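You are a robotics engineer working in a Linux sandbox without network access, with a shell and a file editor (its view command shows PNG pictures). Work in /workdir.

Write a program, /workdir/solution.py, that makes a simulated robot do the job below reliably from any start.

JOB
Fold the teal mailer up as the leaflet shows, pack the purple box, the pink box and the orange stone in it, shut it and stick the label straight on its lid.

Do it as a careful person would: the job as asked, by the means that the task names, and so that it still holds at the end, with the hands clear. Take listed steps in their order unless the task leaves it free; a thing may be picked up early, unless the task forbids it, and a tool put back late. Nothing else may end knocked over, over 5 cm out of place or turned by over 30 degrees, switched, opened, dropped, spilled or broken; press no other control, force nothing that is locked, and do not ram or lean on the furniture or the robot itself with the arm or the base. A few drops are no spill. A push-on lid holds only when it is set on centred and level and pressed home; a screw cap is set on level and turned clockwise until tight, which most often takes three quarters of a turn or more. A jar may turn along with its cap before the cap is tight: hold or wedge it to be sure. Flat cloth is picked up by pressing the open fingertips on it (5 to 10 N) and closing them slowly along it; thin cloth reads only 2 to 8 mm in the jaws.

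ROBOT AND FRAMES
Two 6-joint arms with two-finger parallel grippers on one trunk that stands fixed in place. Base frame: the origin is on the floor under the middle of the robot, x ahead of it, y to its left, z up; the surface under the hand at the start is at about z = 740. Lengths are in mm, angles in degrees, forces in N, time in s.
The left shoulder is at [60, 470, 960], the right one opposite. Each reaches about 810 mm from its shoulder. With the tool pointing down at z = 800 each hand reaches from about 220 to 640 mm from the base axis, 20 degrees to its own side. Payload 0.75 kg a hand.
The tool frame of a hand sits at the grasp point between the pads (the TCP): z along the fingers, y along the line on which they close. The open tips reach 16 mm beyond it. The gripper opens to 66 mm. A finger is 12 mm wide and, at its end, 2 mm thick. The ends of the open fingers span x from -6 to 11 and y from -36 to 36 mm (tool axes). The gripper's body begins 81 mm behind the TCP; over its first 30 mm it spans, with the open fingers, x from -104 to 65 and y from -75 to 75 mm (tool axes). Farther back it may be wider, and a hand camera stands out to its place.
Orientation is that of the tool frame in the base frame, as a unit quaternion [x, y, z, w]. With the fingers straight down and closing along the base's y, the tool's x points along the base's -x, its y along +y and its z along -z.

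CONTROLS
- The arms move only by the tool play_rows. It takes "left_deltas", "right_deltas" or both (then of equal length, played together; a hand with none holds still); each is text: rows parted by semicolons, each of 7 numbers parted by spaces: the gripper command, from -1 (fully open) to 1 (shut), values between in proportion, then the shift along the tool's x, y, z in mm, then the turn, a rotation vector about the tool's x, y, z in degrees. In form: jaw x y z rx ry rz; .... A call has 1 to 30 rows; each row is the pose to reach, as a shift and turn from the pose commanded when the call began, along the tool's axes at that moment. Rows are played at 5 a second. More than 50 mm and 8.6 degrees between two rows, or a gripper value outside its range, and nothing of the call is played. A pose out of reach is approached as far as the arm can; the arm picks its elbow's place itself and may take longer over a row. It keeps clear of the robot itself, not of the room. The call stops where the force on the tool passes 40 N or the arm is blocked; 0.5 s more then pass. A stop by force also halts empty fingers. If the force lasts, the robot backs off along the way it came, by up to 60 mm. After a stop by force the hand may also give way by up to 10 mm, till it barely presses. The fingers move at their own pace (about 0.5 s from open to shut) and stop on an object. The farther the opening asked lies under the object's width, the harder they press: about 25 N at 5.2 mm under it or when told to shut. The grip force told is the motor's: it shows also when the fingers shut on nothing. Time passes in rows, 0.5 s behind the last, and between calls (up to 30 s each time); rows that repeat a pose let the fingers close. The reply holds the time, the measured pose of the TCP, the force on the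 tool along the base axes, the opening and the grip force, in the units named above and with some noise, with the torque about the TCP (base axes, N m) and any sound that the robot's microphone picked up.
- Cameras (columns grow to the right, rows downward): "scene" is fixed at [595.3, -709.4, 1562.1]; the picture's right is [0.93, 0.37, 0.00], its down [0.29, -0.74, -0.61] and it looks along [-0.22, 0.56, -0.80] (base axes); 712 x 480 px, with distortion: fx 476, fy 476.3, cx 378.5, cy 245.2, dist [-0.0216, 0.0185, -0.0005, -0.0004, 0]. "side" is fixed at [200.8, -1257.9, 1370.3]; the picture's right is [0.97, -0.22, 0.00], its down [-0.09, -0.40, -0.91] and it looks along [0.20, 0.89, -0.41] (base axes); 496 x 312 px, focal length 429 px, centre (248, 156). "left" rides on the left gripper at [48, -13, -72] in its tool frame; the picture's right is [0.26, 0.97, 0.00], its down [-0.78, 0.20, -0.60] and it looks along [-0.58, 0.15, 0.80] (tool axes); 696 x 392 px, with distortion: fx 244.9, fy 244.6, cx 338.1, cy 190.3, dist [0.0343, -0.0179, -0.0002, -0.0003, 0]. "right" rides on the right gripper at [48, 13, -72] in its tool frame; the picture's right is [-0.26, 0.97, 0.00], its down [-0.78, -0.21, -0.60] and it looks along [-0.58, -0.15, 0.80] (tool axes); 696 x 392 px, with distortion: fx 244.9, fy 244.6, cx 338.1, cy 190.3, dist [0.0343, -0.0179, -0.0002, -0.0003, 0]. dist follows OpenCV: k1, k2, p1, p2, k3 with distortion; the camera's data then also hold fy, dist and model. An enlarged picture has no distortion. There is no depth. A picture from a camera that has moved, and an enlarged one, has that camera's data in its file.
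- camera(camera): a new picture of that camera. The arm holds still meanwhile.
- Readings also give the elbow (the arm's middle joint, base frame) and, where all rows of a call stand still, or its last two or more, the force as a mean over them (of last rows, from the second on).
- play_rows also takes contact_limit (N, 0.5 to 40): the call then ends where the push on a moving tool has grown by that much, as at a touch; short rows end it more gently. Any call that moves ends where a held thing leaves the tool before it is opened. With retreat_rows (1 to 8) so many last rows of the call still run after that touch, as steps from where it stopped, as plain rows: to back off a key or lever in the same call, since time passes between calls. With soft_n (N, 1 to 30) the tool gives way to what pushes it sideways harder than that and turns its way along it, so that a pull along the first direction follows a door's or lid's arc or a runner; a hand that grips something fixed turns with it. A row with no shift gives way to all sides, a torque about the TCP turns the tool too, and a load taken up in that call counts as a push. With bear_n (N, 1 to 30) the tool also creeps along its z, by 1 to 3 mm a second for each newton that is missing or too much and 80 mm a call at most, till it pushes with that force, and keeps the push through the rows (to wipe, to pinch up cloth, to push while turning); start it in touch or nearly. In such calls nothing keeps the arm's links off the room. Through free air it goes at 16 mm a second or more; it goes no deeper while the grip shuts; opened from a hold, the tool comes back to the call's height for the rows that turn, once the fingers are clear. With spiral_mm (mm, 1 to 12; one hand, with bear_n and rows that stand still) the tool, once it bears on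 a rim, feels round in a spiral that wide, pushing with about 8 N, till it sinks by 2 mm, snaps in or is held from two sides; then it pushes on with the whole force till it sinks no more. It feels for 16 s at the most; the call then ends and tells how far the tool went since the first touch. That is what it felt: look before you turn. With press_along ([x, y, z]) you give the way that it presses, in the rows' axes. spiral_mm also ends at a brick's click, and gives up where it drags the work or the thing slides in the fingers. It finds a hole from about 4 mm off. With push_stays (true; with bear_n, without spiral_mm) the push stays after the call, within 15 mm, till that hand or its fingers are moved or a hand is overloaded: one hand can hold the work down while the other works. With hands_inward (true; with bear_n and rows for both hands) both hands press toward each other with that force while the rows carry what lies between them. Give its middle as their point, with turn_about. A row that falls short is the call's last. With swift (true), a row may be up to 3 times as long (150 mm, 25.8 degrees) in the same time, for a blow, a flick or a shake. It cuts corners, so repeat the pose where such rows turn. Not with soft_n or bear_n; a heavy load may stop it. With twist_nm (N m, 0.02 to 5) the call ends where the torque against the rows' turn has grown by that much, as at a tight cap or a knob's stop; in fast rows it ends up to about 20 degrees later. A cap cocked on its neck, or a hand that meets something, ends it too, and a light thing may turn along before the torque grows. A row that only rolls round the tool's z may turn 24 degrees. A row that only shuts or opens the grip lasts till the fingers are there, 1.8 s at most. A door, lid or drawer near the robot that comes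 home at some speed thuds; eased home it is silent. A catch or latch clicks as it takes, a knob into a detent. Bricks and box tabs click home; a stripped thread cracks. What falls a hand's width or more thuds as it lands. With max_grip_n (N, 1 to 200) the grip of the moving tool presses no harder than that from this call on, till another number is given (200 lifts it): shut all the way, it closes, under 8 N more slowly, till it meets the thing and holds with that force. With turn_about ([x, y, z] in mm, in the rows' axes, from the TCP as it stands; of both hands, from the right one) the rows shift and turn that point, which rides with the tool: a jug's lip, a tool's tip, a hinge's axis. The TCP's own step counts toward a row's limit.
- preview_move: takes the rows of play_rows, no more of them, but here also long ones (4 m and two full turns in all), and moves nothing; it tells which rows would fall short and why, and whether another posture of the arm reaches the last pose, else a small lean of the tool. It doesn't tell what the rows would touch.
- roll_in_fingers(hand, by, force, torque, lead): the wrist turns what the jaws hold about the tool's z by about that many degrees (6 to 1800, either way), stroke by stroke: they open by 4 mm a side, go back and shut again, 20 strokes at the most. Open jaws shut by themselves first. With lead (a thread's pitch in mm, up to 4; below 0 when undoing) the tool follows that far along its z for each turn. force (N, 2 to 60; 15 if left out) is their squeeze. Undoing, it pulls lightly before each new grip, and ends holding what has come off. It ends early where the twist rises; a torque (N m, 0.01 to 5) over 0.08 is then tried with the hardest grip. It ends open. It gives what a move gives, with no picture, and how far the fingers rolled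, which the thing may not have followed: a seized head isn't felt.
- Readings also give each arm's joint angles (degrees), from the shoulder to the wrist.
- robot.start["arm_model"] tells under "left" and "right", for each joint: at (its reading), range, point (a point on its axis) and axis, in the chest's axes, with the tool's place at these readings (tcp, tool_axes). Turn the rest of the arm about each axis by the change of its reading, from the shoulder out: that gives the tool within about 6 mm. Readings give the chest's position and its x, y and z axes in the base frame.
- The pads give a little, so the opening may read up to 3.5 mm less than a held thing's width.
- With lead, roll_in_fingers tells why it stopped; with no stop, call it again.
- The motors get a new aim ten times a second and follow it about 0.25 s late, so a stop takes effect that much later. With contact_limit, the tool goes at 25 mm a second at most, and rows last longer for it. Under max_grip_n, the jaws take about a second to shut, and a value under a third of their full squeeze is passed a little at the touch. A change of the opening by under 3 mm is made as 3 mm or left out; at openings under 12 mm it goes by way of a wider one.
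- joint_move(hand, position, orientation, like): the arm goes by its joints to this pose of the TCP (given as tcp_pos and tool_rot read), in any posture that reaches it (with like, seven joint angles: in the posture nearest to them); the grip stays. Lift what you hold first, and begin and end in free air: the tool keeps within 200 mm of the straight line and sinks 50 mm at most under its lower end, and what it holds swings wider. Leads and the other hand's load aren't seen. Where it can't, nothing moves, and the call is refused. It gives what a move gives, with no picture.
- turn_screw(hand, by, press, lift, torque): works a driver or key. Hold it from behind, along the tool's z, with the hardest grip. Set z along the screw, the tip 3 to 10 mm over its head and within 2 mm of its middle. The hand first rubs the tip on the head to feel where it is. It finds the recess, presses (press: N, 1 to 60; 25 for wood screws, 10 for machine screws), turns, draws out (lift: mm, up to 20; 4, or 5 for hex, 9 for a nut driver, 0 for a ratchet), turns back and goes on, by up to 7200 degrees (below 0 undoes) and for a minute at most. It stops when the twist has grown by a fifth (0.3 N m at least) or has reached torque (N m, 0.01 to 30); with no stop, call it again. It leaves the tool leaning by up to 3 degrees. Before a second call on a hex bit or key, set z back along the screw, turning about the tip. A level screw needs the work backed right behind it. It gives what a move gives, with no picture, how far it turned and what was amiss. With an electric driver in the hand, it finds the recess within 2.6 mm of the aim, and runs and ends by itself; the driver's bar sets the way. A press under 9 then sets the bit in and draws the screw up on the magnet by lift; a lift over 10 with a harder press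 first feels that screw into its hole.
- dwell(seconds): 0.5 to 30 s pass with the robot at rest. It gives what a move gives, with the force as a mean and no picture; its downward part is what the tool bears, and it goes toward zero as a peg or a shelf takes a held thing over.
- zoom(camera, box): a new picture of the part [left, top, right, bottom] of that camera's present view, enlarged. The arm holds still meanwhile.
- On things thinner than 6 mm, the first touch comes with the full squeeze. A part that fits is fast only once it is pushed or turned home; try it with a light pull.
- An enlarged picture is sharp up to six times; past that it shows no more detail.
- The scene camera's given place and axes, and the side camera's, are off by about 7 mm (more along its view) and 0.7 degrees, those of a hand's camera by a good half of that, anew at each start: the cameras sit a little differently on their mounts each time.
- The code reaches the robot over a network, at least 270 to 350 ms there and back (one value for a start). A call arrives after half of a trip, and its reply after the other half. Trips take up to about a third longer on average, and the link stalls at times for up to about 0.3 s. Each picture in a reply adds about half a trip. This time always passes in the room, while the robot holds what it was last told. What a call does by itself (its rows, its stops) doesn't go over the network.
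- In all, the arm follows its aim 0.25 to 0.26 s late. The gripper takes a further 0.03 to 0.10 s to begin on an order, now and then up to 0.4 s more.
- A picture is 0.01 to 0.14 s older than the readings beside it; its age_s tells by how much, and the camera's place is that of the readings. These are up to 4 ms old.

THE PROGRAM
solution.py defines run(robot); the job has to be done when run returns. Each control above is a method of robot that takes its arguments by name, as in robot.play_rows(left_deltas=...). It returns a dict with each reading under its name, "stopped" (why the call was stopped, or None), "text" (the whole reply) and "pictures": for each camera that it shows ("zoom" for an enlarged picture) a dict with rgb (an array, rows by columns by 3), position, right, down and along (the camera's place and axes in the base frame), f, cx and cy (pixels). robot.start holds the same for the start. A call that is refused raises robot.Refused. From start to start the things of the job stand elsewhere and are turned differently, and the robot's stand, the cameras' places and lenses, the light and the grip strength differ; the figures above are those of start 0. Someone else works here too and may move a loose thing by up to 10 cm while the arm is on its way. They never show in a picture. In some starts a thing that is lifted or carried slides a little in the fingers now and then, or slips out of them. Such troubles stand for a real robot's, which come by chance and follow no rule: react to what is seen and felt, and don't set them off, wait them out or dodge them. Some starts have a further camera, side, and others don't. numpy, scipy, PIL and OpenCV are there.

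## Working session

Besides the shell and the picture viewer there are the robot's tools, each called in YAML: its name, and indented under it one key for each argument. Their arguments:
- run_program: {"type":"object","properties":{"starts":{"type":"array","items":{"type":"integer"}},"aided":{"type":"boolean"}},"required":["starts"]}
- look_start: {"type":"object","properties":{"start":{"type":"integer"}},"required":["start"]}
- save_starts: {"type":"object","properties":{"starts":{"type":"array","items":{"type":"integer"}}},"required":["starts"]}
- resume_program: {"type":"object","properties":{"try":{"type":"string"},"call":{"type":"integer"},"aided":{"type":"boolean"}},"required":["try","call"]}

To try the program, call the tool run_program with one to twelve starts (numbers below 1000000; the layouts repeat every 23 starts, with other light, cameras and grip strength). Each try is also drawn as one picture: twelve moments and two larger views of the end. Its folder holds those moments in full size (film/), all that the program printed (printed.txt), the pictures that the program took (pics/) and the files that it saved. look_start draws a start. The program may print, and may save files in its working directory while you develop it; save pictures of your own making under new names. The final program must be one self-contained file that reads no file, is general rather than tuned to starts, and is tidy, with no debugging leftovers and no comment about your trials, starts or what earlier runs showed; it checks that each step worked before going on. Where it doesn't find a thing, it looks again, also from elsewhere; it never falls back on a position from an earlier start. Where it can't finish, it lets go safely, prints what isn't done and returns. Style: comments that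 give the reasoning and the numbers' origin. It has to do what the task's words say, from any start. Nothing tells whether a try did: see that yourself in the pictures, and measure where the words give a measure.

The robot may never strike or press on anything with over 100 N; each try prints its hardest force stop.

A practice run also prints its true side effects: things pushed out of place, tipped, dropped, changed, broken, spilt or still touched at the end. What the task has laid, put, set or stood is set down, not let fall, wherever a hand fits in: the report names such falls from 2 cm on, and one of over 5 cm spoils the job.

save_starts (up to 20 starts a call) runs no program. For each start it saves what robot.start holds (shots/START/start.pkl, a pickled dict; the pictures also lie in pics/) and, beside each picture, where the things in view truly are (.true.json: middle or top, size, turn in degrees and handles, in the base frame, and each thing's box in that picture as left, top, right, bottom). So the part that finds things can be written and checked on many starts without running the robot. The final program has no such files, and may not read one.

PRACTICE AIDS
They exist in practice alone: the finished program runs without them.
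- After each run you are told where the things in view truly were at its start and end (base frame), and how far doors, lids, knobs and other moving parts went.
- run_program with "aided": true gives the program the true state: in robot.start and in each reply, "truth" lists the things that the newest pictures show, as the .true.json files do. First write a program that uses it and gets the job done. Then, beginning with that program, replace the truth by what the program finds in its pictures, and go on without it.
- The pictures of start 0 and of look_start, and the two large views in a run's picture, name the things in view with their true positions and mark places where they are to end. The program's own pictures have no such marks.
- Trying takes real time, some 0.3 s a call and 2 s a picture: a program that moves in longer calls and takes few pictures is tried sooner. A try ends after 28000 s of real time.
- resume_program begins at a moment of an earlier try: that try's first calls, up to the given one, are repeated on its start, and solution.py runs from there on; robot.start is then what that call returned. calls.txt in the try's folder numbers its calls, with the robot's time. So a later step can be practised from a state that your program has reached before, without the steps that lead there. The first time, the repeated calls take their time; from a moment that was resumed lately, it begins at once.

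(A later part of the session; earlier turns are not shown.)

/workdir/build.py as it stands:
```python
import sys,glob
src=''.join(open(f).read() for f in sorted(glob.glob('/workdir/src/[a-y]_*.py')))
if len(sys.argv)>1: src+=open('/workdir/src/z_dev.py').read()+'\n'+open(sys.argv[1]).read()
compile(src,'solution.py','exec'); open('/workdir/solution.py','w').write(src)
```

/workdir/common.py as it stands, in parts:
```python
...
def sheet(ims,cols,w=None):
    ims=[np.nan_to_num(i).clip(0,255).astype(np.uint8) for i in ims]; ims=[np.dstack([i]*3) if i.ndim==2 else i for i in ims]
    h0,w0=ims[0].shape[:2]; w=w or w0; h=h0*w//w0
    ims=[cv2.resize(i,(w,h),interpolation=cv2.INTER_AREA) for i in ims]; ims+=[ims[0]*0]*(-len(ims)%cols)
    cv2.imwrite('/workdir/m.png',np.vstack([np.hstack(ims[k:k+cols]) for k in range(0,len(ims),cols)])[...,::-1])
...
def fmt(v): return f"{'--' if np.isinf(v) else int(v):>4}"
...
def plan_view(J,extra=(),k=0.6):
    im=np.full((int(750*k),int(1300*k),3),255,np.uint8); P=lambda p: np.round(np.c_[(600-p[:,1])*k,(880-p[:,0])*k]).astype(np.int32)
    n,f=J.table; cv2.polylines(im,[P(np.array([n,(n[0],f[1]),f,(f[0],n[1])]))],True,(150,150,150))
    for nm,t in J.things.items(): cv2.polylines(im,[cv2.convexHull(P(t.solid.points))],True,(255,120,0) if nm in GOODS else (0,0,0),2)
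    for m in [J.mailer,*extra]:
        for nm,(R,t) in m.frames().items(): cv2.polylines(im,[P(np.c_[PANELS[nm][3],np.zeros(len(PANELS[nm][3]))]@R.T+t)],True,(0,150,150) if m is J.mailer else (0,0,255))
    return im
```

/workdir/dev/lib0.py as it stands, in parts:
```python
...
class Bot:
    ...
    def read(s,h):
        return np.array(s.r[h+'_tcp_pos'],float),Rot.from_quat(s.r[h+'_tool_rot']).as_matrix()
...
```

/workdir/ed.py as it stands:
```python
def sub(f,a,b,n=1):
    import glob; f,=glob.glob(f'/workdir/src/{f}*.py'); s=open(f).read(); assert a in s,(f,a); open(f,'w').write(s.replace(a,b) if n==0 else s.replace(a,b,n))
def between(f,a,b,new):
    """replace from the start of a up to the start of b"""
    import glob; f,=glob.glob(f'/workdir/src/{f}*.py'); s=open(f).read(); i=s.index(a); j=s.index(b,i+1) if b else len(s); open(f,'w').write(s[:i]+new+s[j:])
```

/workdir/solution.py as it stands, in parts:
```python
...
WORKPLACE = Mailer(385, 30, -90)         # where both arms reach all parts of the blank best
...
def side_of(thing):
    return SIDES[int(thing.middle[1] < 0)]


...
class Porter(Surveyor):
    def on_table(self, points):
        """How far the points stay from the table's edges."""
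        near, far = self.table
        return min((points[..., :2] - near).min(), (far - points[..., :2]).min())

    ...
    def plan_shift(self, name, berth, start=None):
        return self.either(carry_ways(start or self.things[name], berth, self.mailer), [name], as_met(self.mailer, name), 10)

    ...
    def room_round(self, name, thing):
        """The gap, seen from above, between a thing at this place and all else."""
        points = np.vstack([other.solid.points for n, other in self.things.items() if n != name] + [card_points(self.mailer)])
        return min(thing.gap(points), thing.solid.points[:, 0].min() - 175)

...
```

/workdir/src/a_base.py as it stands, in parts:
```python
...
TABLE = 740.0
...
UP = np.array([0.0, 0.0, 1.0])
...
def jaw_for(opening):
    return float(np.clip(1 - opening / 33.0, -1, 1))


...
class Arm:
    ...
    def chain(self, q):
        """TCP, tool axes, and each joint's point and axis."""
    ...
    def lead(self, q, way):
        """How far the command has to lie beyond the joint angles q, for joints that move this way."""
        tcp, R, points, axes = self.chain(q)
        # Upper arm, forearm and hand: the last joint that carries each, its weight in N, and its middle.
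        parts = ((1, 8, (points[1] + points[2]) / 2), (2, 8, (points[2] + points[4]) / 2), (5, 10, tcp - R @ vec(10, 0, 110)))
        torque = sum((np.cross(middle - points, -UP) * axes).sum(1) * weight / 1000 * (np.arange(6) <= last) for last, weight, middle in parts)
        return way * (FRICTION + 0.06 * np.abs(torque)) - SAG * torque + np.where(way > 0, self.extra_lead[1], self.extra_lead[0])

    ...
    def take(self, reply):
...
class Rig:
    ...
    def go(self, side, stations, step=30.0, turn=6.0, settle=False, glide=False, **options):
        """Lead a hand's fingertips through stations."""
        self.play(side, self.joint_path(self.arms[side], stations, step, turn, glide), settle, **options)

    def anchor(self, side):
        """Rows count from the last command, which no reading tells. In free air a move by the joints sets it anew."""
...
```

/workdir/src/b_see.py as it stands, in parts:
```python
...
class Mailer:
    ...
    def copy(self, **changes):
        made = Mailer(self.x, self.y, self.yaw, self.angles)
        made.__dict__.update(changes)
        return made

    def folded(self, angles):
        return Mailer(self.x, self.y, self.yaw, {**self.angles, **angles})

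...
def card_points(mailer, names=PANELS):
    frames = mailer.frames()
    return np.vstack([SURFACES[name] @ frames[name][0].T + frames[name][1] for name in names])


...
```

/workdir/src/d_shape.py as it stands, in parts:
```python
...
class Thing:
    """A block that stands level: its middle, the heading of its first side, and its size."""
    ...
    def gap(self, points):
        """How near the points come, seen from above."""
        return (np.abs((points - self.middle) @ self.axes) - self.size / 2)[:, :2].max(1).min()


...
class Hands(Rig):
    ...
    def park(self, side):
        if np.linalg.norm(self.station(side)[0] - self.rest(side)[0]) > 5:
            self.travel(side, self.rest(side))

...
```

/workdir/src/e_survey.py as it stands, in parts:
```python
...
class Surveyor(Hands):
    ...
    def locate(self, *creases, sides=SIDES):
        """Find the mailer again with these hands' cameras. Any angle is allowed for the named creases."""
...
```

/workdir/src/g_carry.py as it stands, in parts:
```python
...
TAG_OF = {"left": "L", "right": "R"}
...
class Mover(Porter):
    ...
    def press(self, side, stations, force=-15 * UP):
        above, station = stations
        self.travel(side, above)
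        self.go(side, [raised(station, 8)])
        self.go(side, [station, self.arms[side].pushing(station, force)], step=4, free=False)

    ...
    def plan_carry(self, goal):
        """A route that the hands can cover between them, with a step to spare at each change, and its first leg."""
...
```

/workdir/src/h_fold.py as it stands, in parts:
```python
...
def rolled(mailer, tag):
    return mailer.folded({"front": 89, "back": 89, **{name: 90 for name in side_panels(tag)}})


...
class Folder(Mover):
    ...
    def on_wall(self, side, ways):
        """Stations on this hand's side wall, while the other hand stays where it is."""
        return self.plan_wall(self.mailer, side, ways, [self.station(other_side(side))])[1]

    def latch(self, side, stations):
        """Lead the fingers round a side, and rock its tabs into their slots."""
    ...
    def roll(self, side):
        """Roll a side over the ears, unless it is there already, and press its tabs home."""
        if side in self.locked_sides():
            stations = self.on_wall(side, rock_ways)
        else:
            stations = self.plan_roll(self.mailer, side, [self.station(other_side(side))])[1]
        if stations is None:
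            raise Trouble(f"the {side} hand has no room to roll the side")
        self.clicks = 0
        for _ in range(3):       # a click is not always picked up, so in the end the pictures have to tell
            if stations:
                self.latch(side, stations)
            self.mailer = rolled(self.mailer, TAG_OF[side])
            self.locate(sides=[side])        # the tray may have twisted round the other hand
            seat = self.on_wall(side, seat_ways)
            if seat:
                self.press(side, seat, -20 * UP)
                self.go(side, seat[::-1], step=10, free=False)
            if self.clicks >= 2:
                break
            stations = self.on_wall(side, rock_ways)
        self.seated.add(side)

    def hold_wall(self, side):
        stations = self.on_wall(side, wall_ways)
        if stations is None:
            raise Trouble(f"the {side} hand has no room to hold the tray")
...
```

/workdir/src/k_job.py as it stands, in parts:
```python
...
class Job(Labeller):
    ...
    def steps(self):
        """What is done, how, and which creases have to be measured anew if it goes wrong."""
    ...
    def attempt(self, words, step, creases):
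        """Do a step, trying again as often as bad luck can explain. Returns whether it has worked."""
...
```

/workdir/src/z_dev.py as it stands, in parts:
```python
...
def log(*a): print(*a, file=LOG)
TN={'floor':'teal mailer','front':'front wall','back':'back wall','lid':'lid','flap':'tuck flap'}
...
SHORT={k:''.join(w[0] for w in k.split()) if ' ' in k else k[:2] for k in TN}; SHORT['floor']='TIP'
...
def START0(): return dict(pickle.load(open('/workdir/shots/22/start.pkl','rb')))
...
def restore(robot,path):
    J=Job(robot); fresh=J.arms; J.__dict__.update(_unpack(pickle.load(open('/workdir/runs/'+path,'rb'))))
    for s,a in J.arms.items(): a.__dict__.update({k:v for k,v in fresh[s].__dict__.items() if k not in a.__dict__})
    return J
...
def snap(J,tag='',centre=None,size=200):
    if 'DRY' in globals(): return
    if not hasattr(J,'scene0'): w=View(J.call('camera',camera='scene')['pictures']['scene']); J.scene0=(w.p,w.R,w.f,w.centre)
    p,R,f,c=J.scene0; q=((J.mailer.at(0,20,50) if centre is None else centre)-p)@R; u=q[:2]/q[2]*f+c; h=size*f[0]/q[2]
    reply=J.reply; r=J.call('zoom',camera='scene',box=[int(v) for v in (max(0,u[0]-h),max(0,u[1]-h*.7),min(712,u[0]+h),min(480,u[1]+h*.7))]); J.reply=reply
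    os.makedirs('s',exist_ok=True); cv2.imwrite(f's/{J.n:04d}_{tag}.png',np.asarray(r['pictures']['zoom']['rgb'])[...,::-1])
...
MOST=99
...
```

```bash
cd /workdir && cat >> src/z_dev.py <<'EOF'
def rejoin(robot,path):
    """a checkpoint from an earlier moment, with the arms as they stand now (in free air)"""
    global JOB
    J=JOB=restore(robot,path)
    for s,a in J.arms.items():
        a.take(robot.start); a.q_aim,a.q_command=a.q.copy(),a.q+a.lead(a.q,np.zeros(6)); a.command=a.chain(a.q_command)[:2]; a.jaw=jaw_for(a.opening); J.anchor(s)
    return J
def told(J):
    snap(J,'t'); T=J.truth; log(*[f"{SHORT[k]}{T[v]['now']:.0f}" for k,v in TN.items() if v in T and T[v]['n']==J.n and abs(T[v].get('now',0))>3])
EOF
cat > x.py <<'EOF'
def run(robot):
    global MOST; MOST=3
    J=rejoin(robot,'138_start76/ck_r.pkl'); TRACE.add('latch')
    J.mailer=J.mailer.folded({'back':46,'front':72})
    words,step,creases=J.steps()[10]
    try:
        J.locate(*creases); J.attempt(words,step,creases)
    except Enough: pass
    told(J)
EOF
python3 build.py x.py
```

```text
(no output)
```

resume_program:
  try: "138_start76"
  call: 305
  aided: true

```text
start 76: the program ran to its end; ended at 1010 s after 64 calls; force stops 0; side effects: none; picture: runs/142_start76/film.png
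truly, at the start (base frame, mm): teal mailer middle [303.0, 18.0, 741.0], turned -108.0 degrees; purple box middle [400.0, 328.0, 748.0], turned -10.0 degrees; teal mailer inside top [307.0, 16.0, 743.0], turned -108.0 degrees; pink box middle [293.0, -352.0, 748.0], turned -120.0 degrees; orange stone middle [288.0, -235.0, 749.0], turned 48.0 degrees; label middle [408.0, -267.0, 815.0], turned -109.0 degrees; label feeder middle [443.0, -280.0, 777.0], turned -109.0 degrees; mailer leaflet middle [653.0, -261.0, 873.0], turned -92.0 degrees; teal mailer left outer wall middle [341.0, 134.0, 741.0], turned to -0.0 degrees (shut 90.0, open 0.0); teal mailer left wall top middle [351.0, 165.0, 741.0], turned to 0.0 degrees (shut 90.0, open 0.0); teal mailer left back ear middle [414.0, 100.0, 741.0], turned to 0.0 degrees (shut 90.0, open 0.0); teal mailer right lid wing middle [425.0, -130.0, 741.0], turned to 0.0 degrees (shut 90.0, open 0.0); teal mailer left front ear middle [262.0, 150.0, 741.0], turned to -0.0 degrees (shut 90.0, open 0.0); teal mailer left inner wall middle [361.0, 195.0, 741.0], turned to 0.0 degrees (shut 90.0, open 0.0); teal mailer back wall middle [381.0, -8.0, 741.0], turned to -0.0 degrees (shut 90.0, open 0.0); teal mailer front wall middle [226.0, 43.0, 741.0], turned to -0.0 degrees (shut 90.0, open 0.0)
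truly, at the end (base frame, mm): teal mailer middle [380.0, 108.0, 741.0], turned -93.0 degrees; purple box middle [622.0, 365.0, 748.0], turned 0.0 degrees; teal mailer inside top [384.0, 108.0, 743.0], turned -93.0 degrees; pink box middle [293.0, -352.0, 748.0], turned -120.0 degrees; orange stone middle [420.0, -431.0, 749.0], turned 89.0 degrees; label middle [408.0, -267.0, 815.0], turned -109.0 degrees; teal mailer left front ear middle [352.0, 200.0, 772.0], turned to 89.2 degrees (shut 90.0, open 0.0); teal mailer left inner wall middle [390.0, 281.0, 790.0], turned to 1.0 degrees (shut 90.0, open 0.0); teal mailer front wall middle [324.0, 111.0, 770.0], turned to 82.2 degrees (shut 90.0, open 0.0); teal mailer left lid wing middle [454.0, 207.0, 850.0], turned to 1.1 degrees (shut 90.0, open 0.0); teal mailer left wall top middle [388.0, 254.0, 773.0], turned to 0.9 degrees (shut 90.0, open 0.0); teal mailer left outer wall middle [387.0, 226.0, 756.0], turned to 30.5 degrees (shut 90.0, open 0.0); teal mailer tuck flap middle [460.0, 104.0, 925.0], turned to 0.2 degrees (shut 90.0, open 0.0); teal mailer left back ear middle [419.0, 197.0, 772.0], turned to 87.4 degrees (shut 90.0, open 0.0); teal mailer lid middle [448.0, 104.0, 849.0], turned to -0.6 degrees (shut 90.0, open 0.0); teal mailer back wall middle [437.0, 105.0, 770.0], turned to 82.0 degrees (shut 90.0, open 0.0)
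truly, parts that move: teal mailer left outer wall turns from 90 (shut) to 0 (open) degrees: -0 at the start, -0 to 30.5 on the way, 30.5 at the end; teal mailer left wall top turns from 90 (shut) to 0 (open) degrees: 0 at the start, 0 to 1.1 on the way, 0.9 at the end; teal mailer left back ear turns from 90 (shut) to 0 (open) degrees: 0 at the start, 0 to 89.6 on the way, 87.4 at the end; teal mailer right lid wing turns from 90 (shut) to 0 (open) degrees: 0 at the start, 0 to 1.1 on the way, 1.1 at the end; teal mailer left front ear turns from 90 (shut) to 0 (open) degrees: -0 at the start, -0 to 89.6 on the way, 89.2 at the end; teal mailer left inner wall turns from 90 (shut) to 0 (open) degrees: 0 at the start, 0 to 1.2 on the way, 1 at the end; teal mailer back wall turns from 90 (shut) to 0 (open) degrees: -0 at the start, -0 to 88.3 on the way, 82 at the end; teal mailer front wall turns from 90 (shut) to 0 (open) degrees: -0 at the start, -0 to 85.8 on the way, 82.2 at the end
While raising the walls and rolling the sides: the mailer is not to be seen in the shape that it should have.
While raising the walls and rolling the sides: the mailer is not to be seen in the shape that it should have.
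While raising the walls and rolling the sides: the mailer is not to be seen in the shape that it should have.
```

```bash
cd /workdir && ./L; cat src/f_goods.py
```

```text
/workdir/runs/142_start76
    293 loc (383,93,-89) d2 e(10.0,-0.3,-0.4) 766:0.90 775:0.90 fr82/82 ba80/88 oL28/30 tL4/1 feR90/90 oR91/90 tR90/70 iR90/109
    295 latch4 r A [114.8  -8.1  19. ] B [65.1 -8.4 22.2] lag [-0.1 -0.3  0.6] F [ 5. -3.  2.] o 49.8 0.1
    295 latch5 r A [114.8  -8.1  19. ] B [65.1 -8.4 22.2] lag [-0.1 -0.3  0.6] F [ 5. -3.  2.] o 49.8 0.1
    296 latch8 r A [95.1 -8.4 18.3] B [86.6 -8.5 18.9] lag [-3.2  3.5  7.9] F [-1.  1. 13.] o 8.5 20.9
    297 latch8 r A [96.1 -8.8 18.4] B [87.9 -8.9 19.5] lag [-2.4  2.8  8.4] F [-4.  3.  4.] o 8.3 20.6
    298 latch8 r A [94.7 -9.  18.3] B [85.9 -8.8 17.8] lag [-2.5  3.5  7.4] F [ 9. -4.  8.] o 8.8 20.8
    299 latch14 r A [ 95.8 -11.3   6.1] B [ 86.7 -11.1   5.5] lag [-5.9  7.1 17.2] F [ 1. -1. 17.] o 9.1 7.4
    306 loc (383,93,-89) d0 e(7.0,-4.3,1.6) 206:0.51 218:0.54 fr89/82 ba89/82 tR90/73 iR90/106
  TROUBLE 306 the mailer is not to be seen in the shape that it should have ['build_tray', 'roll', 'locate']
    315 loc (386,97,-91) d6 e(9.8,0.4,0.0) 740:0.90 fr82/82 ba81/82 tR90/73 iR90/106
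    317 latch4 r A [115.6  -8.6  19.3] B [64.8 -9.2 22.6] lag [ 0.2 -0.9  1. ] F [ 5. -3.  1.] o 50.9 0.1
    317 latch5 r A [115.6  -8.6  19.3] B [64.8 -9.2 22.6] lag [ 0.2 -0.9  1. ] F [ 5. -3.  1.] o 50.9 0.1
    318 latch8 r A [94.  -8.5 19.1] B [85.5 -8.6 19.7] lag [-4.3  3.3  8.8] F [-2.  1. 10.] o 8.5 21.1
    319 latch8 r A [95.9 -8.7 19.3] B [87.6 -8.8 20.4] lag [-2.8  2.9  9.4] F [-7.  3.  2.] o 8.3 20.8
    320 latch8 r A [94.8 -9.1 19.2] B [85.8 -9.  18.6] lag [-2.6  3.3  8.4] F [ 7. -4.  7.] o 9.0 20.6
    321 latch14 r A [ 95.7 -11.3   5.8] B [ 86.3 -11.    5.2] lag [-6.4  7.1 17.3] F [ 0.  1. 18.] o 9.4 8.0
    328 loc (386,97,-91) d0 e(5.8,-8.6,1.0) 207:0.53 235:0.58 fr89/82 ba89/82 tR90/76 iR90/103
  TROUBLE 328 the mailer is not to be seen in the shape that it should have ['build_tray', 'roll', 'locate']
    336 loc (389,107,-93) d10 e(9.1,0.8,-0.7) 727:0.89 715:0.89 fr82/82 ba81/82 tR90/76 iR90/103
    338 latch4 r A [114.6  -8.4  18.3] B [64.5 -8.8 21.6] lag [-0.5 -0.6 -0. ] F [ 6. -3.  1.] o 50.2 0.1
    338 latch5 r A [114.6  -8.4  18.3] B [64.5 -8.8 21.6] lag [-0.5 -0.6 -0. ] F [ 6. -3.  1.] o 50.2 0.1
    339 latch8 r A [93.7 -8.9 18.8] B [85.4 -9.  19.4] lag [-4.7  2.8  8.9] F [-4.  2. 11.] o 8.3 21.1
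    340 latch8 r A [95.1 -8.7 19. ] B [86.8 -8.9 20.1] lag [-3.7  2.7  9.3] F [-5.  4.  1.] o 8.3 21.5
    341 latch8 r A [94.6 -9.6 18.9] B [85.6 -9.5 18.4] lag [-2.9  2.7  8.4] F [ 8. -3.  7.] o 9.0 21.6
    342 latch14 r A [ 95.3 -12.    5.9] B [ 85.9 -11.8   5.3] lag [-6.9  6.1 18.1] F [ 3. -1. 17.] o 9.4 7.0
    349 loc (389,107,-93) d0 e(9.1,-1.2,0.3) 192:0.49 212:0.53 fr89/82 ba89/82 tR90/77 iR90/102
  TROUBLE 349 the mailer is not to be seen in the shape that it should have ['build_tray', 'roll', 'locate']
fr82 ba82 feL89 beL87 oL30
While raising the walls and rolling the sides: the mailer is not to be seen in the shape that it should have.
While raising the walls and rolling the sides: the mailer is not to be seen in the shape that it should have.
While raising the walls and rolling the sides: the mailer is not to be seen in the shape that it should have.


# ---------------------------------------------------------------- moving the goods

WORKPLACE = Mailer(385, 30, -90)         # where both arms reach all parts of the blank best
GRIPS = {"orange stone": 20, "pink box": 10, "purple box": 10}       # N; the boxes are light cartons


def side_of(thing):
    return SIDES[int(thing.middle[1] < 0)]


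def as_met(mailer, name):
    """The mailer as the hand has to reckon with it. With the long box the hand fits between brim and lid only just, but both give."""
    return mailer.folded({"front": 83, "lid": -6}) if name == "purple box" and mailer.locked() else mailer


def carry_ways(thing, berth, mailer):
    """Ways to take a thing across its width and lay it in its berth.

    In the tray it may be tipped away from the lid. It then rests on an edge of the long box, 14 mm before its middle."""
    length, width, height = thing.size
    tips = (0, 17) if (np.abs(mailer.local(berth.middle)[:2]) < (HALF_X, HALF_Y)).all() else (0,)
    for slant, lean, roll, along in itertools.product((0, -10, 10, -20, 20, -30, 30), (0, -8, 8), (0, 180), (0, -0.2, 0.2)):
        grip = leaning(vec(0, 1, 0), lean, slant, roll)
        spot = vec(along * length, 0, 5.5 + low_corner(grip, width / 2) - height / 2)
        for spare, end, tip in itertools.product((26, 14), (0, 180), tips):
            take = (thing.middle + thing.axes @ spot, thing.axes @ grip, jaw_for(width + spare))
            Q = turned(mailer.axes[:, 0] * tip) @ berth.axes @ about_z(end)
            lay = (berth.middle + UP * 14 * sind(tip) + Q @ spot, Q @ grip, jaw_for(width + 6))
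            cost = abs(slant) / 8 + 2.5 * abs(lean) + 25 * abs(along) + (26 - spare) / 3 + tip / 2
            yield cost, [raised(take, 70), take, backed(lay, 78), lay]


class Porter(Surveyor):
    def on_table(self, points):
        """How far the points stay from the table's edges."""
        near, far = self.table
        return min((points[..., :2] - near).min(), (far - points[..., :2]).min())

    def recognise(self, view, name):
        """Note where this picture shows one of the goods, near its last place. Returns how far it was off, or None."""
        old = self.things[name]
        thing, score = find_goods([view], name, region(old.middle, 130), old.middle[2] - old.size[2] / 2)
        if score > FOUND:
            self.things[name] = thing
            return np.linalg.norm(thing.middle - old.middle) + abs(wrap(thing.yaw - old.yaw, 180))

    def spot(self, name):
        """Look at one of the goods from near by, and all over the table if it has gone from there."""
        middle, side = self.things[name].middle, side_of(self.things[name])
        self.park(other_side(side))
        if self.recognise(self.peer(side, middle, 260, 15), name) is None:
            thing, score = find_goods(self.overlook(420), name)
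            if score < FOUND:
                raise Trouble(f"the {name} is nowhere to be seen")
            self.things[name] = thing

    def plan_shift(self, name, berth, start=None):
        return self.either(carry_ways(start or self.things[name], berth, self.mailer), [name], as_met(self.mailer, name), 10)

    def shift(self, name, berth):
        """Pick one of the goods up and set it down in the berth."""
        # It may be moved while the hand is on its way, so the last look is from right above it.
        for _ in range(5):
            _, side, stations = self.plan_shift(name, berth)
            if stations is None:
                self.shove(name)
                continue
            self.approach(side, stations)
            off = self.recognise(self.look(side), name)
            if off is None:
                self.spot(name)
            elif off < 12:
                break
        else:
            raise Trouble(f"the hands get no hold of the {name}")
        arm, thing = self.arms[side], self.things[name]
        ways = [(cost + np.linalg.norm(turn_of(way[1][1].T @ stations[1][1])) / 4, way) for cost, way in carry_ways(thing, berth, self.mailer)]
        above, take, over, lay = self.best(side, ways, self.around(side, [name], [as_met(self.mailer, name)], []), 10)[1] or stations
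        self.travel(side, above)
        self.go(side, [raised(take, 24)], settle=True)
        self.go(side, [take], step=8)
        self.go(side, [take[:2] + (SHUT,)] * 6, max_grip_n=GRIPS[name])
        if not 10 < arm.opening < thing.size[1] + 8:
            raise Trouble(f"the {name} is not in the jaws")
        self.load = block((thing.middle - take[0]) @ take[1], take[1].T @ thing.axes, thing.size)
        del self.things[name]
        try:
            self.go(side, [raised(take[:2] + (SHUT,), 70)], step=15)
            self.travel(side, over[:2] + (SHUT,))
            self.go(side, [backed(lay, 25, SHUT)], step=15, settle=True)
            if arm.opening < 10:
                raise Trouble(f"the {name} has slipped out of the jaws")
        except Trouble:
            self.things[name] = Thing((*arm.tip()[0][:2], TABLE + thing.size[2] / 2), thing.yaw, thing.size)
            raise
        self.load, self.things[name] = None, berth
        self.go(side, [lay[:2], arm.pushing(lay[:2], -2 * UP)], step=6, free=False)
        self.go(side, [lay] * 3 + [over], step=15, max_grip_n=200)

    def room_round(self, name, thing):
        """The gap, seen from above, between a thing at this place and all else."""
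        points = np.vstack([other.solid.points for n, other in self.things.items() if n != name] + [card_points(self.mailer)])
        return min(thing.gap(points), thing.solid.points[:, 0].min() - 175)

    def shove_ways(self, name):
        """Ways to push a thing out of a tight spot with two fingertips, towards the middle of the table."""
        thing, middle = self.things[name], WORKPLACE.at(0, 0, 0)
        for k, s, distance in itertools.product((0, 1), (1, -1), range(40, 200, 30)):
            way = s * thing.axes[:, k]
            rooms = [self.room_round(name, Thing(thing.middle + way * d, thing.yaw, thing.size)) for d in range(10, distance + 1, 10)]
            gain = np.linalg.norm(thing.middle - middle) - np.linalg.norm(thing.middle + way * distance - middle)
            if gain > -15 and min(rooms) > min(0, self.room_round(name, thing) - 4) and self.on_table(thing.middle + way * distance) > 30:
                for slant, lean, roll in itertools.product((0, -15, 15, -30, 30), (0, -8, 8), (0, 90, 180, 270)):
                    R = leaning(cross(UP, way), lean, slant, roll)
                    start = thing.middle - way * (thing.size[k] / 2 + 14) + UP * (5 + low_corner(R, 10) - thing.size[2] / 2)
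                    shifts = (70 * UP, 0, way * (distance + 9), way * distance, way * distance + 70 * UP)
                    yield (abs(slant) / 8 + abs(lean) / 2 + distance / 10 - gain / 5 - 2 * min(rooms[-1], 60),
                           [(start + shift, R, SHUT if roll % 180 else jaw_for(16)) for shift in shifts])

    def shove(self, name):
        _, side, stations = self.either(self.shove_ways(name), [name], wanted=10)
        if stations is None:
            raise Trouble(f"the hands have no room at the {name}")
        self.approach(side, stations)
        self.go(side, stations[1:], step=12, free=False)
        thing = self.things[name]
        self.things[name] = Thing(thing.middle + stations[3][0] - stations[1][0], thing.yaw, thing.size)
        self.spot(name)

    def put_aside(self, name, points, onward=None):
        """Move one of the goods clear of these points and of all later work, to where it can be taken on to its onward berth."""
        self.spot(name)
        for _ in range(3):
            _, side, stations = self.plan_shift(name, self.things[name])
            if stations:
                break
            self.shove(name)
        thing, (near, far), workplace, berths = self.things[name], self.table, card_points(WORKPLACE), []
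        for x, y, yaw in itertools.product(np.arange(near[0] + 35, 680, 25), np.arange(near[1] + 30, far[1] - 29, 25), (0, 90)):
            berth = Thing((x, y, thing.middle[2]), yaw, thing.size)
            within_reach = any(np.linalg.norm(berth.middle - self.arms[s].points[1]) < 660 for s in {side, side_of(thing)})
            if within_reach and berth.gap(points) > 30 and self.on_table(berth.solid.points) > 10 and self.room_round(name, berth) > 20:
                merit = (min(berth.gap(workplace), 100) + min(berth.gap(points), 70) + 2 * min(self.room_round(name, berth), 50)
                         + min(self.on_table(berth.solid.points), 30))
                berths.append((np.linalg.norm(berth.middle - thing.middle) / 10 - merit, berth))
        # A hold that is tight where the thing lies is so for every berth.
        enough = self.plan_shift(name, thing)[0] + 15
        for _, berth in sorted(berths, key=lambda b: b[0])[:100]:
            if self.plan_shift(name, berth)[0] < enough and self.plan_shift(name, onward or berth, berth)[0] < (40 if onward else 10):
                return self.shift(name, berth)
        raise Trouble(f"there is no room to put the {name} aside")

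    def fetch(self):
        """Bring goods out of tight spots, as the upright lid will make them harder still to get at."""
        for name in GOODS:
            if self.plan_shift(name, self.things[name])[0] > 12:
                self.put_aside(name, card_points(self.mailer))

    def clear(self, points):
        """Put aside the goods that lie on the table within 20 mm of these points."""
        points = points[points[:, 2] < TABLE + 45]
        for name in GOODS:
            if len(points) and name in self.things and self.things[name].gap(points) < 20:
                self.put_aside(name, points)
```

```bash
cd /workdir && grep -n "def press\b" -A14 src/*.py | cut -d- -f3- ; cat > x.py <<'EOF'
def run(robot):
    J=rejoin(robot,'138_start76/ck_r.pkl'); TRACE.update(['latch','press'])
    J.mailer=J.mailer.folded({'back':46,'front':72})
    words,step,creases=J.steps()[10]
    J.locate(*creases); side='right'; J.park('left')
    for k in range(2):
        seat=J.on_wall(side,seat_ways); J.press(side,seat,-20*UP); told(J); J.go(side,seat[::-1],step=10,free=False); told(J)
        J.locate('front','back',sides=[side])
        J.latch(side,J.on_wall(side,rock_ways)); told(J)
        J.locate('front','back',sides=[side])
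EOF
python3 build.py x.py
```

```text
        above, station = stations
        self.travel(side, above)
        self.go(side, [raised(station, 8)])
        self.go(side, [station, self.arms[side].pushing(station, force)], step=4, free=False)

    def lift_off(self, side):
        tip, R = self.arms[side].tip()
        self.go(side, [(tip, R), (tip + UP * 80, R)], free=False)

    def leeway(self, mailer):
        """How far the mailer stays from what must not be moved, and from tipping off the table."""
        points = card_points(mailer)
        fixed = [thing.solid.distance(points).min() for name, thing in self.things.items() if name not in GOODS]
        return min(plate_distance(points), self.on_table(mailer.at(0, 30, 0)) - 50, *fixed)
```

resume_program:
  try: "138_start76"
  call: 305
  aided: true

```text
start 76: the program ran to its end; ended at 935 s after 44 calls; force stops 0; side effects: none; picture: runs/143_start76/film.png
truly, at the start (base frame, mm): teal mailer middle [303.0, 18.0, 741.0], turned -108.0 degrees; purple box middle [400.0, 328.0, 748.0], turned -10.0 degrees; teal mailer inside top [307.0, 16.0, 743.0], turned -108.0 degrees; pink box middle [293.0, -352.0, 748.0], turned -120.0 degrees; orange stone middle [288.0, -235.0, 749.0], turned 48.0 degrees; label middle [408.0, -267.0, 815.0], turned -109.0 degrees; label feeder middle [443.0, -280.0, 777.0], turned -109.0 degrees; mailer leaflet middle [653.0, -261.0, 873.0], turned -92.0 degrees; teal mailer left outer wall middle [341.0, 134.0, 741.0], turned to -0.0 degrees (shut 90.0, open 0.0); teal mailer left wall top middle [351.0, 165.0, 741.0], turned to 0.0 degrees (shut 90.0, open 0.0); teal mailer left back ear middle [414.0, 100.0, 741.0], turned to 0.0 degrees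 (shut 90.0, open 0.0); teal mailer right lid wing middle [425.0, -130.0, 741.0], turned to 0.0 degrees (shut 90.0, open 0.0); teal mailer left front ear middle [262.0, 150.0, 741.0], turned to -0.0 degrees (shut 90.0, open 0.0); teal mailer left inner wall middle [361.0, 195.0, 741.0], turned to 0.0 degrees (shut 90.0, open 0.0); teal mailer back wall middle [381.0, -8.0, 741.0], turned to -0.0 degrees (shut 90.0, open 0.0); teal mailer front wall middle [226.0, 43.0, 741.0], turned to -0.0 degrees (shut 90.0, open 0.0)
truly, at the end (base frame, mm): teal mailer middle [375.0, 98.0, 741.0], turned -91.0 degrees; purple box middle [622.0, 365.0, 748.0], turned 0.0 degrees; teal mailer inside top [379.0, 98.0, 743.0], turned -91.0 degrees; pink box middle [293.0, -352.0, 748.0], turned -120.0 degrees; label middle [408.0, -267.0, 815.0], turned -109.0 degrees; teal mailer right lid wing middle [432.0, -6.0, 851.0], turned to 1.1 degrees (shut 90.0, open 0.0); teal mailer right wall top middle [373.0, 8.0, 800.0], turned to 88.1 degrees (shut 90.0, open 0.0); teal mailer right front ear middle [343.0, 9.0, 770.0], turned to 89.4 degrees (shut 90.0, open 0.0); teal mailer right outer wall middle [373.0, 4.0, 771.0], turned to 89.5 degrees (shut 90.0, open 0.0); teal mailer right inner wall middle [373.0, 12.0, 771.0], turned to 91.2 degrees (shut 90.0, open 0.0); teal mailer tuck flap middle [440.0, 97.0, 926.0], turned to 0.2 degrees (shut 90.0, open 0.0); teal mailer right back ear middle [404.0, 7.0, 770.0], turned to 89.4 degrees (shut 90.0, open 0.0); teal mailer lid middle [435.0, 97.0, 850.0], turned to -0.8 degrees (shut 90.0, open 0.0); teal mailer front wall middle [322.0, 99.0, 770.0], turned to 87.6 degrees (shut 90.0, open 0.0); teal mailer back wall middle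 [429.0, 97.0, 771.0], turned to 86.7 degrees (shut 90.0, open 0.0); teal mailer left inner wall middle [379.0, 271.0, 789.0], turned to 1.0 degrees (shut 90.0, open 0.0)
truly, parts that move: teal mailer left outer wall turns from 90 (shut) to 0 (open) degrees: -0 at the start, -0 to 30.4 on the way, 30.4 at the end; teal mailer left wall top turns from 90 (shut) to 0 (open) degrees: 0 at the start, 0 to 1 on the way, 1 at the end; teal mailer left back ear turns from 90 (shut) to 0 (open) degrees: 0 at the start, 0 to 0 on the way, 0 at the end; teal mailer right lid wing turns from 90 (shut) to 0 (open) degrees: 0 at the start, 0 to 1.1 on the way, 1.1 at the end; teal mailer left front ear turns from 90 (shut) to 0 (open) degrees: -0 at the start, -0 to 89.5 on the way, 89.3 at the end; teal mailer left inner wall turns from 90 (shut) to 0 (open) degrees: 0 at the start, 0 to 1.1 on the way, 1 at the end; teal mailer back wall turns from 90 (shut) to 0 (open) degrees: -0 at the start, -0 to 86.7 on the way, 86.7 at the end; teal mailer front wall turns from 90 (shut) to 0 (open) degrees: -0 at the start, -0 to 87.6 on the way, 87.6 at the end
```

```bash
cd /workdir && ./L 3 500
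```

```text
/workdir/runs/143_start76
    293 loc (383,93,-89) d2 e(10.0,-0.3,-0.4) 757:0.90 fr82/86 ba80/88 oL28/30 tL4/1 feR90/90 oR91/90 tR90/70 iR90/109
    296 press3 r A [ 88.3 -10.3  71.1] B [ 88.3 -10.3  71.1] lag [ 0.8 -0.3  1.1] F [-2.  1.  2.] o 0.0 15.0
    297 press4 r A [87.4 -9.6 64. ] B [87.4 -9.6 64. ] lag [-9.8 12.4 32.6] F [ 5. -2. 24.] o 0.0 15.0
fr82 ba82 feR90 beR90 oR90 tR80 iR100
fr88 ba86 feR89 beR89 oR90 tR80 iR99
    303 loc (383,94,-89) d1 e(8.8,1.1,-0.1) 345:0.86 367:0.91 fr87/88 ba85/86 tR90/80 iR90/99
    305 latch4 r A [115.2  -8.1  17.4] B [65.5 -8.5 20.7] lag [ 0.4 -0.3 -0.9] F [ 5. -2.  1.] o 49.8 0.0
    305 latch5 r A [115.2  -8.1  17.4] B [65.5 -8.5 20.7] lag [ 0.4 -0.3 -0.9] F [ 5. -2.  1.] o 49.8 0.0
    306 latch8 r A [94.4 -7.8 17.4] B [85.8 -7.8 18.1] lag [-3.9  4.1  7.1] F [-1.  1. 12.] o 8.6 20.7
    307 latch8 r A [95.8 -7.9 17.7] B [87.4 -8.  18.8] lag [-2.8  3.8  7.7] F [-6.  5.  1.] o 8.5 20.9
    308 latch8 r A [95.1 -8.6 17.7] B [86.4 -8.4 17.1] lag [-2.1  3.9  6.8] F [ 8. -5.  7.] o 8.8 21.0
    309 latch14 r A [ 96.1 -11.3   5.9] B [ 86.8 -11.1   5.3] lag [-5.7  7.2 17.2] F [ 1.  1. 15.] o 9.4 7.6
fr88 ba86 feR89 beR89 oR90 tR81 iR99
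    313 loc (383,95,-90) d1 e(8.8,0.8,-0.0) 348:0.85 362:0.88 tR90/81 iR90/99
    315 press3 r A [88.7 -9.2 71. ] B [88.7 -9.2 71. ] lag [1.2 0.8 1. ] F [-0. -0.  2.] o 0.0 3.0
    316 press4 r A [88.2 -8.7 62.8] B [88.2 -8.7 62.8] lag [-9.3 17.1 33.2] F [ 1.  3. 29.] o 0.0 2.9
fr88 ba86 feR90 beR90 oR90 tR90 iR90
fr88 ba86 feR89 beR89 oR90 tR89 iR90
    321 loc (383,94,-90) d1 e(9.3,0.1,-0.2) 355:0.85 369:0.89 355:0.85 355:0.85 
    323 latch4 r A [115.6  -8.5  18.4] B [64.8 -9.  21.7] lag [ 0.2 -0.7  0.1] F [ 6. -4.  1.] o 50.9 0.0
    323 latch5 r A [115.6  -8.5  18.4] B [64.8 -9.  21.7] lag [ 0.2 -0.7  0.1] F [ 6. -4.  1.] o 50.9 0.0
    324 latch8 r A [94.1 -8.4 19.2] B [85.5 -8.5 19.8] lag [-4.3  3.4  8.8] F [-3.  2. 13.] o 8.6 20.8
    325 latch8 r A [95.1 -8.9 19.4] B [86.6 -9.  20.6] lag [-3.6  2.6  9.4] F [-6.  5.  2.] o 8.6 21.5
    326 latch8 r A [94.4 -9.1 19.4] B [85.6 -9.  18.8] lag [-2.9  3.3  8.5] F [ 7. -4.  8.] o 8.8 21.0
    327 latch14 r A [ 95.4 -11.5   5.9] B [ 86.1 -11.3   5.3] lag [-6.6  6.9 17.1] F [-2.  2. 17.] o 9.3 8.6
fr88 ba87 feR89 beR89 oR90 tR88 iR91
    331 loc (384,99,-91) d5 e(8.9,1.0,-0.2) 349:0.85 362:0.87 
```

```bash
cd /workdir && cat > /tmp/e.py <<'EOF'
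from ed import *
sub('h_','''        for _ in range(3):       # a click is not always picked up, so in the end the pictures have to tell
            if stations:
                self.latch(side, stations)
            self.mailer = rolled(self.mailer, TAG_OF[side])
            self.locate(sides=[side])        # the tray may have twisted round the other hand
            seat = self.on_wall(side, seat_ways)
            if seat:
                self.press(side, seat, -20 * UP)
                self.go(side, seat[::-1], step=10, free=False)
            if self.clicks >= 2:
                break
            stations = self.on_wall(side, rock_ways)
        self.seated.add(side)
''','''        for _ in range(3):       # a click is not always picked up, so in the end the pictures have to tell
            if stations:
                self.latch(side, stations)
            latched = self.clicks >= 2
            # The tray may have twisted round the other hand, and the walls may lean until the tabs have caught.
            self.mailer = rolled(self.mailer, TAG_OF[side])
            self.locate(*["front", "back"] * (not latched), sides=[side])
            seat = self.on_wall(side, seat_ways)
            if seat:
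                self.press(side, seat, -20 * UP)
                self.go(side, seat[::-1], step=10, free=False)
            if latched:
                break
            stations = self.clicks < 2 and self.on_wall(side, rock_ways)
        self.mailer = rolled(self.mailer, TAG_OF[side])
        self.seated.add(side)
''')
EOF
PYTHONPATH=. python3 /tmp/e.py; grep -n "self.press(" src/*.py; cat src/g_carry.py; grep -n "STEP 2" -A14 runs/138_start74/log.txt | cut -c1-200
```

```text
src/h_fold.py:358:            self.press(holder, press, edge.out * edge.width / 80 - UP * (13 + edge.width / 36))
src/h_fold.py:505:                self.press(side, seat, -20 * UP)
src/i_lid.py:128:        self.press(other_side(side), hold)
src/j_label.py:107:        self.press(helper, self.choose(helper, self.tack_ways(helper, self.mailer), self.around(helper, PANELS), "tack the label"))


# ---------------------------------------------------------------- holding and moving the mailer

TAG_OF = {"left": "L", "right": "R"}
PIVOT = vec(0, 55, 0)        # the middle of the flat blank


def carried(station, name, before, after):
    """The station of a hand that holds this panel, once the mailer has moved or folded."""
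    (R, t), (Q, u) = before.frames()[name], after.frames()[name]
    return u + Q @ R.T @ (station[0] - t), Q @ R.T @ station[1], SHUT


def pinch_ways(mailer, name):
    """Ways to take an upright panel from above, 18 mm under its top edge, with the pads in its plane."""
    Q = mailer.frames()[name][0]
    normal, down = Q[:, 2], -Q @ PANELS[name][2]
    spots = [(x, -92) for x in (-60, -28, 28, 60)] if name == "front" else [(TAGS[name[-1]] * 122, 80)]
    for spot, slant, roll in itertools.product(spots, (0, -15, 15, -30, 30), (0, 180)):
        station = (mailer.on(name, *spot), turned(normal * slant) @ tool_axes(down, normal) @ about_z(roll), jaw_for(40))
        yield abs(slant) / 8, [backed(station, 55), station]


def wall_ways(mailer, tag):
    """Ways to take a finished side wall from above."""
    s = TAGS[tag]
    for along, slant, roll in itertools.product((-10, -25), (16, 8, 24), (0, 180)):
        station = (mailer.at(s * 90, along, 36), leaning(s * mailer.axes[:, 0], 0, s * slant, roll), jaw_for(40))
        yield abs(slant - 16) / 4 + abs(along) / 10, [backed(station, 55), station]


def handles(mailer):
    """What the mailer can be pulled along by: the panels that the hand touches there, and the ways to take hold."""
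    if mailer.angles["lid"] > 45:
        return []
    walls = [(side_panels(tag), wall_ways(mailer, tag)) for tag in mailer.locked()]
    return walls or [([name], pinch_ways(mailer, name)) for name in ("front", "back ear L", "back ear R") if mailer.angles[name] > 55]


def routes(start, goal):
    """Ways to slide the mailer, shortest first: straight, or by way of a spot where it turns. Yields the mailer at every 15 mm."""
    first, last, turn = start.at(*PIVOT)[:2], goal.at(*PIVOT)[:2], wrap(goal.yaw - start.yaw)
    found = []
    for swing in (turn, turn - 360 * np.sign(turn)):
        found.append([(*first, 0), (*last, swing)])
        for x, y, early, late in itertools.product(range(380, 540, 30), range(-120, 300, 30), (0, 0.3), (1, 0.7)):
            found.append([(*first, 0), (x, y, early * swing), (x, y, late * swing), (*last, swing)])

    def lengths(corners):
        return np.linalg.norm(np.diff(corners, axis=0) * (1, 1, 3), axis=1)      # a degree moves the blank's rim by some 3 mm

    for corners in sorted(found, key=lambda corners: lengths(corners).sum()):
        marks = np.r_[0, np.cumsum(lengths(corners) + 1e-6)]
        places = np.column_stack([np.interp(np.linspace(0, marks[-1], int(marks[-1] / 15) + 2), marks, c) for c in np.transpose(corners)])
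        yield [start.copy(x=x - dx, y=y - dy, yaw=start.yaw + swing) for x, y, swing in places for dx, dy, _ in [about_z(start.yaw + swing) @ PIVOT]]


class Mover(Porter):
    def take_hold(self, side, above, station, thickest=6):
        """Pinch card. One layer reads about 2 mm in the jaws, a finished side wall 9."""
        self.travel(side, above)
        self.go(side, [station], step=15, settle=True)
        self.go(side, [station[:2] + (SHUT,)] * 4, max_grip_n=200)
        if not 1.0 < self.arms[side].opening < thickest:
            raise Trouble(f"the {side} hand has not got hold of the card")

    def bear_down(self, side, force):
        """The arms give 4 mm for each newton sideways, so a hand holds the mailer by pressing it on the table."""
        arm = self.arms[side]
        self.go(side, [arm.pushing(arm.tip() + (arm.jaw,), -force * UP)], step=5, free=False)

    def let_go(self, side, distance=55, opening=40):
        station = self.arms[side].tip() + (SHUT,)
        self.go(side, [station] + [backed(station, 0, jaw_for(opening))] * 2 + [backed(station, distance, jaw_for(opening))], step=20)

    def press(self, side, stations, force=-15 * UP):
        above, station = stations
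        self.travel(side, above)
        self.go(side, [raised(station, 8)])
        self.go(side, [station, self.arms[side].pushing(station, force)], step=4, free=False)

    def lift_off(self, side):
        tip, R = self.arms[side].tip()
        self.go(side, [(tip, R), (tip + UP * 80, R)], free=False)

    def leeway(self, mailer):
        """How far the mailer stays from what must not be moved, and from tipping off the table."""
        points = card_points(mailer)
        fixed = [thing.solid.distance(points).min() for name, thing in self.things.items() if name not in GOODS]
        return min(plate_distance(points), self.on_table(mailer.at(0, 30, 0)) - 50, *fixed)

    def free_routes(self, goal):
        ends = min(self.leeway(self.mailer), self.leeway(goal)) - 3
        for wanted in (min(25, ends), min(10, ends)):
            for route in routes(self.mailer, goal):
                if all(self.leeway(mailer) > wanted for mailer in some(route, 7) + route):
                    yield route

    def plan_leg(self, side, route):
        """The hold with which this hand gets the mailer farthest along the route."""
        start, ways = route[0], []
        for touched, holds in handles(start):
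            for cost, (above, grip) in self.rank(side, holds, self.around(side, [*touched, *GOODS], others=[]), 20):
                path = [(mailer.at(*start.local(grip[0])), about_z(mailer.yaw - start.yaw) @ grip[1], SHUT) for mailer in route[1:]]
                ways += [(cost + 8 * (len(path) - end) + 30 * (end < len(path)), [above, grip] + path[:end]) for end in range(1, len(path) + 1)]
        cost, stations = self.best(side, ways, self.around(side, [*PANELS, *GOODS], others=[]))
        return cost, side, stations

    def plan_carry(self, goal):
        """A route that the hands can cover between them, with a step to spare at each change, and its first leg."""
        for route in itertools.islice(self.free_routes(goal), 0, 200, 7):       # neighbours in that order are much alike
            legs, rest = [], route
            while len(legs) < 4:
                legs.append(cheapest(self.plan_leg(side, rest) for side in SIDES)[1:])
                steps = len(legs[-1][1] or ()) - 2
                if steps == len(rest) - 1:
                    return route, *legs[0]
                if steps < 3:
                    break
                rest = rest[steps - 1:]
        raise Trouble("the hands find no way to move the mailer")

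    def carry(self, goal):
        """Slide the mailer to the goal, changing hands as often as the wrists need."""
        for _ in range(6):
            route, side, stations = self.plan_carry(goal)
            self.clear(np.vstack([card_points(mailer) for mailer in route]))
            above, grip, *path = stations
            self.approach(side, stations)
            self.take_hold(side, above, grip, 12)
            self.go(side, [raised(station[:2], 6) for station in [grip] + path] + path[-1:], step=15, turn=5, free=False)
            self.mailer = route[len(path)]
            self.let_go(side)
            self.locate()
            if np.hypot(goal.x - self.mailer.x, goal.y - self.mailer.y) + 3 * abs(wrap(goal.yaw - self.mailer.yaw)) < 20:
                return
        raise Trouble("the mailer does not get to where it is wanted")

    def better_place(self, plan, cost):
        """A place where the plan costs so much less than here that the move is worth it, or None."""
        places = []
        for x, y, yaw in itertools.product((355, 380, 405, 430, 455), range(-90, 240, 30), (-78, -90, -102)):
            place = self.mailer.copy(x=x, y=y, yaw=yaw)
            leeway = self.leeway(place)
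            if leeway > 10 and self.on_table(card_points(place, ["floor"])) > 5:
                # Off the middle, the farther arm reaches best when the lid is turned a little its way.
                places.append((abs(x - WORKPLACE.x) / 5 + abs(y - WORKPLACE.y) / 12 + abs(yaw + 90 + y / 15) / 1.2 + max(0, 60 - leeway) / 3, place))
        found = []
        for prior, place in sorted(places, key=lambda p: p[0]):
            total = prior + plan(place)[0]
            if np.isfinite(total):
                found.append((total, place))
            if len(found) >= 8:
                break
        total, place = cheapest(found)[:2]
        return place if total + 15 < cost else None

    def staged(self, plan, purpose, easy=1000):
        """A plan's outcome, less its cost. Unless it is easy where the mailer lies, the mailer is first slid to a better place."""
        found = plan(self.mailer)
        for _ in range(2):       # it may arrive so far off that the plan is still poor
            goal = self.better_place(plan, found[0]) if found[0] > easy and handles(self.mailer) else None
            if not goal:
                break
            self.carry(goal)
            found = plan(self.mailer)
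        if np.isinf(found[0]):
            raise Trouble(f"the hands have no room to {purpose}")
        return found[1:]
8:STEP 2 @82 folding the back ear L t=0 cpu=20
9-    82 carry (405,-7,16) -> (380,30,-90)
10-    85 rec purple box 4 (array([ 7. , -2.7,  0. ]), np.float64(0.0))
11-    85 plan fold the back ear L infl
12-  TROUBLE 85 there is no room to put the purple box aside ['crease', 'staged', 'carry', 'clear', 'put_aside']
13-    93 loc (405,-6,16) d1 e(6.3,-3.1,-0.1) 498:0.99 
14-    93 carry (405,-6,16) -> (380,30,-90)
15-    96 rec purple box 1 (array([ 6.4, -3.3,  0. ]), np.float64(0.0))
16-    96 plan fold the back ear L infl
17-  TROUBLE 96 there is no room to put the purple box aside ['crease', 'staged', 'carry', 'clear', 'put_aside']
18-    103 loc (405,-7,16) d0 e(6.4,-3.5,-0.1) 500:0.98 
19-    103 carry (405,-7,16) -> (380,30,-90)
20-    106 rec purple box 1 (array([ 7. , -2.7,  0. ]), np.float64(0.0))
21-    106 plan fold the back ear L infl
22-  TROUBLE 106 there is no room to put the purple box aside ['crease', 'staged', 'carry', 'clear', 'put_aside']
```

```bash
cd /workdir && cat > /tmp/t.py <<'EOF'
exec(open('/workdir/common.py').read())
class Rb: start=START0(); Refused=Exception
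J=restore(Rb(),'138_start74/ck_2.pkl')
goal=J.mailer.copy(x=380,y=30,yaw=-90)
route,side,st=J.plan_carry(goal)
points=np.vstack([card_points(m) for m in route]); points=points[points[:,2]<TABLE+45]
print(J.table,[(n,t.middle.round(),round(t.yaw),round(t.gap(points))) for n,t in J.things.items()])
name='purple box'; self=J
thing,(near,far),workplace,berths=self.things[name],self.table,card_points(WORKPLACE),[]
c,side,_=self.plan_shift(name,thing); print(c,side)
for x, y, yaw in itertools.product(np.arange(near[0] + 35, 680, 25), np.arange(near[1] + 30, far[1] - 29, 25), (0, 90)):
    berth = Thing((x, y, thing.middle[2]), yaw, thing.size)
    within_reach = any(np.linalg.norm(berth.middle - self.arms[s].points[1]) < 660 for s in {side, side_of(thing)})
    if berth.gap(points) > 20 and self.on_table(berth.solid.points) > 0 and self.room_round(name, berth) > 15:
        print(berth.middle.round(),yaw,within_reach,round(berth.gap(points)),round(self.on_table(berth.solid.points)),round(self.room_round(name,berth)),fmt(self.plan_shift(name, berth)[0]),fmt(self.plan_shift(name, berth,berth)[0])) if within_reach else None
sheet([plan_view(J,route[::5])],1)
EOF
python3 /tmp/t.py | head -50
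```

```text
(array([ 202. , -588.2]), array([800. , 351.8])) [('orange stone', array([ 360., -311.,  749.]), 90, 84), ('pink box', array([ 324., -447.,  748.]), 2, 237), ('purple box', array([341., 312., 748.]), 18, -14), ('label', array([ 442., -373.,  812.]), -74, 135), ('leaflet', array([ 668., -365.,  872.]), -88, 53), ('feeder', array([ 481., -362.,  778.]), -74, 125)]
0.8306126988817822 left
```

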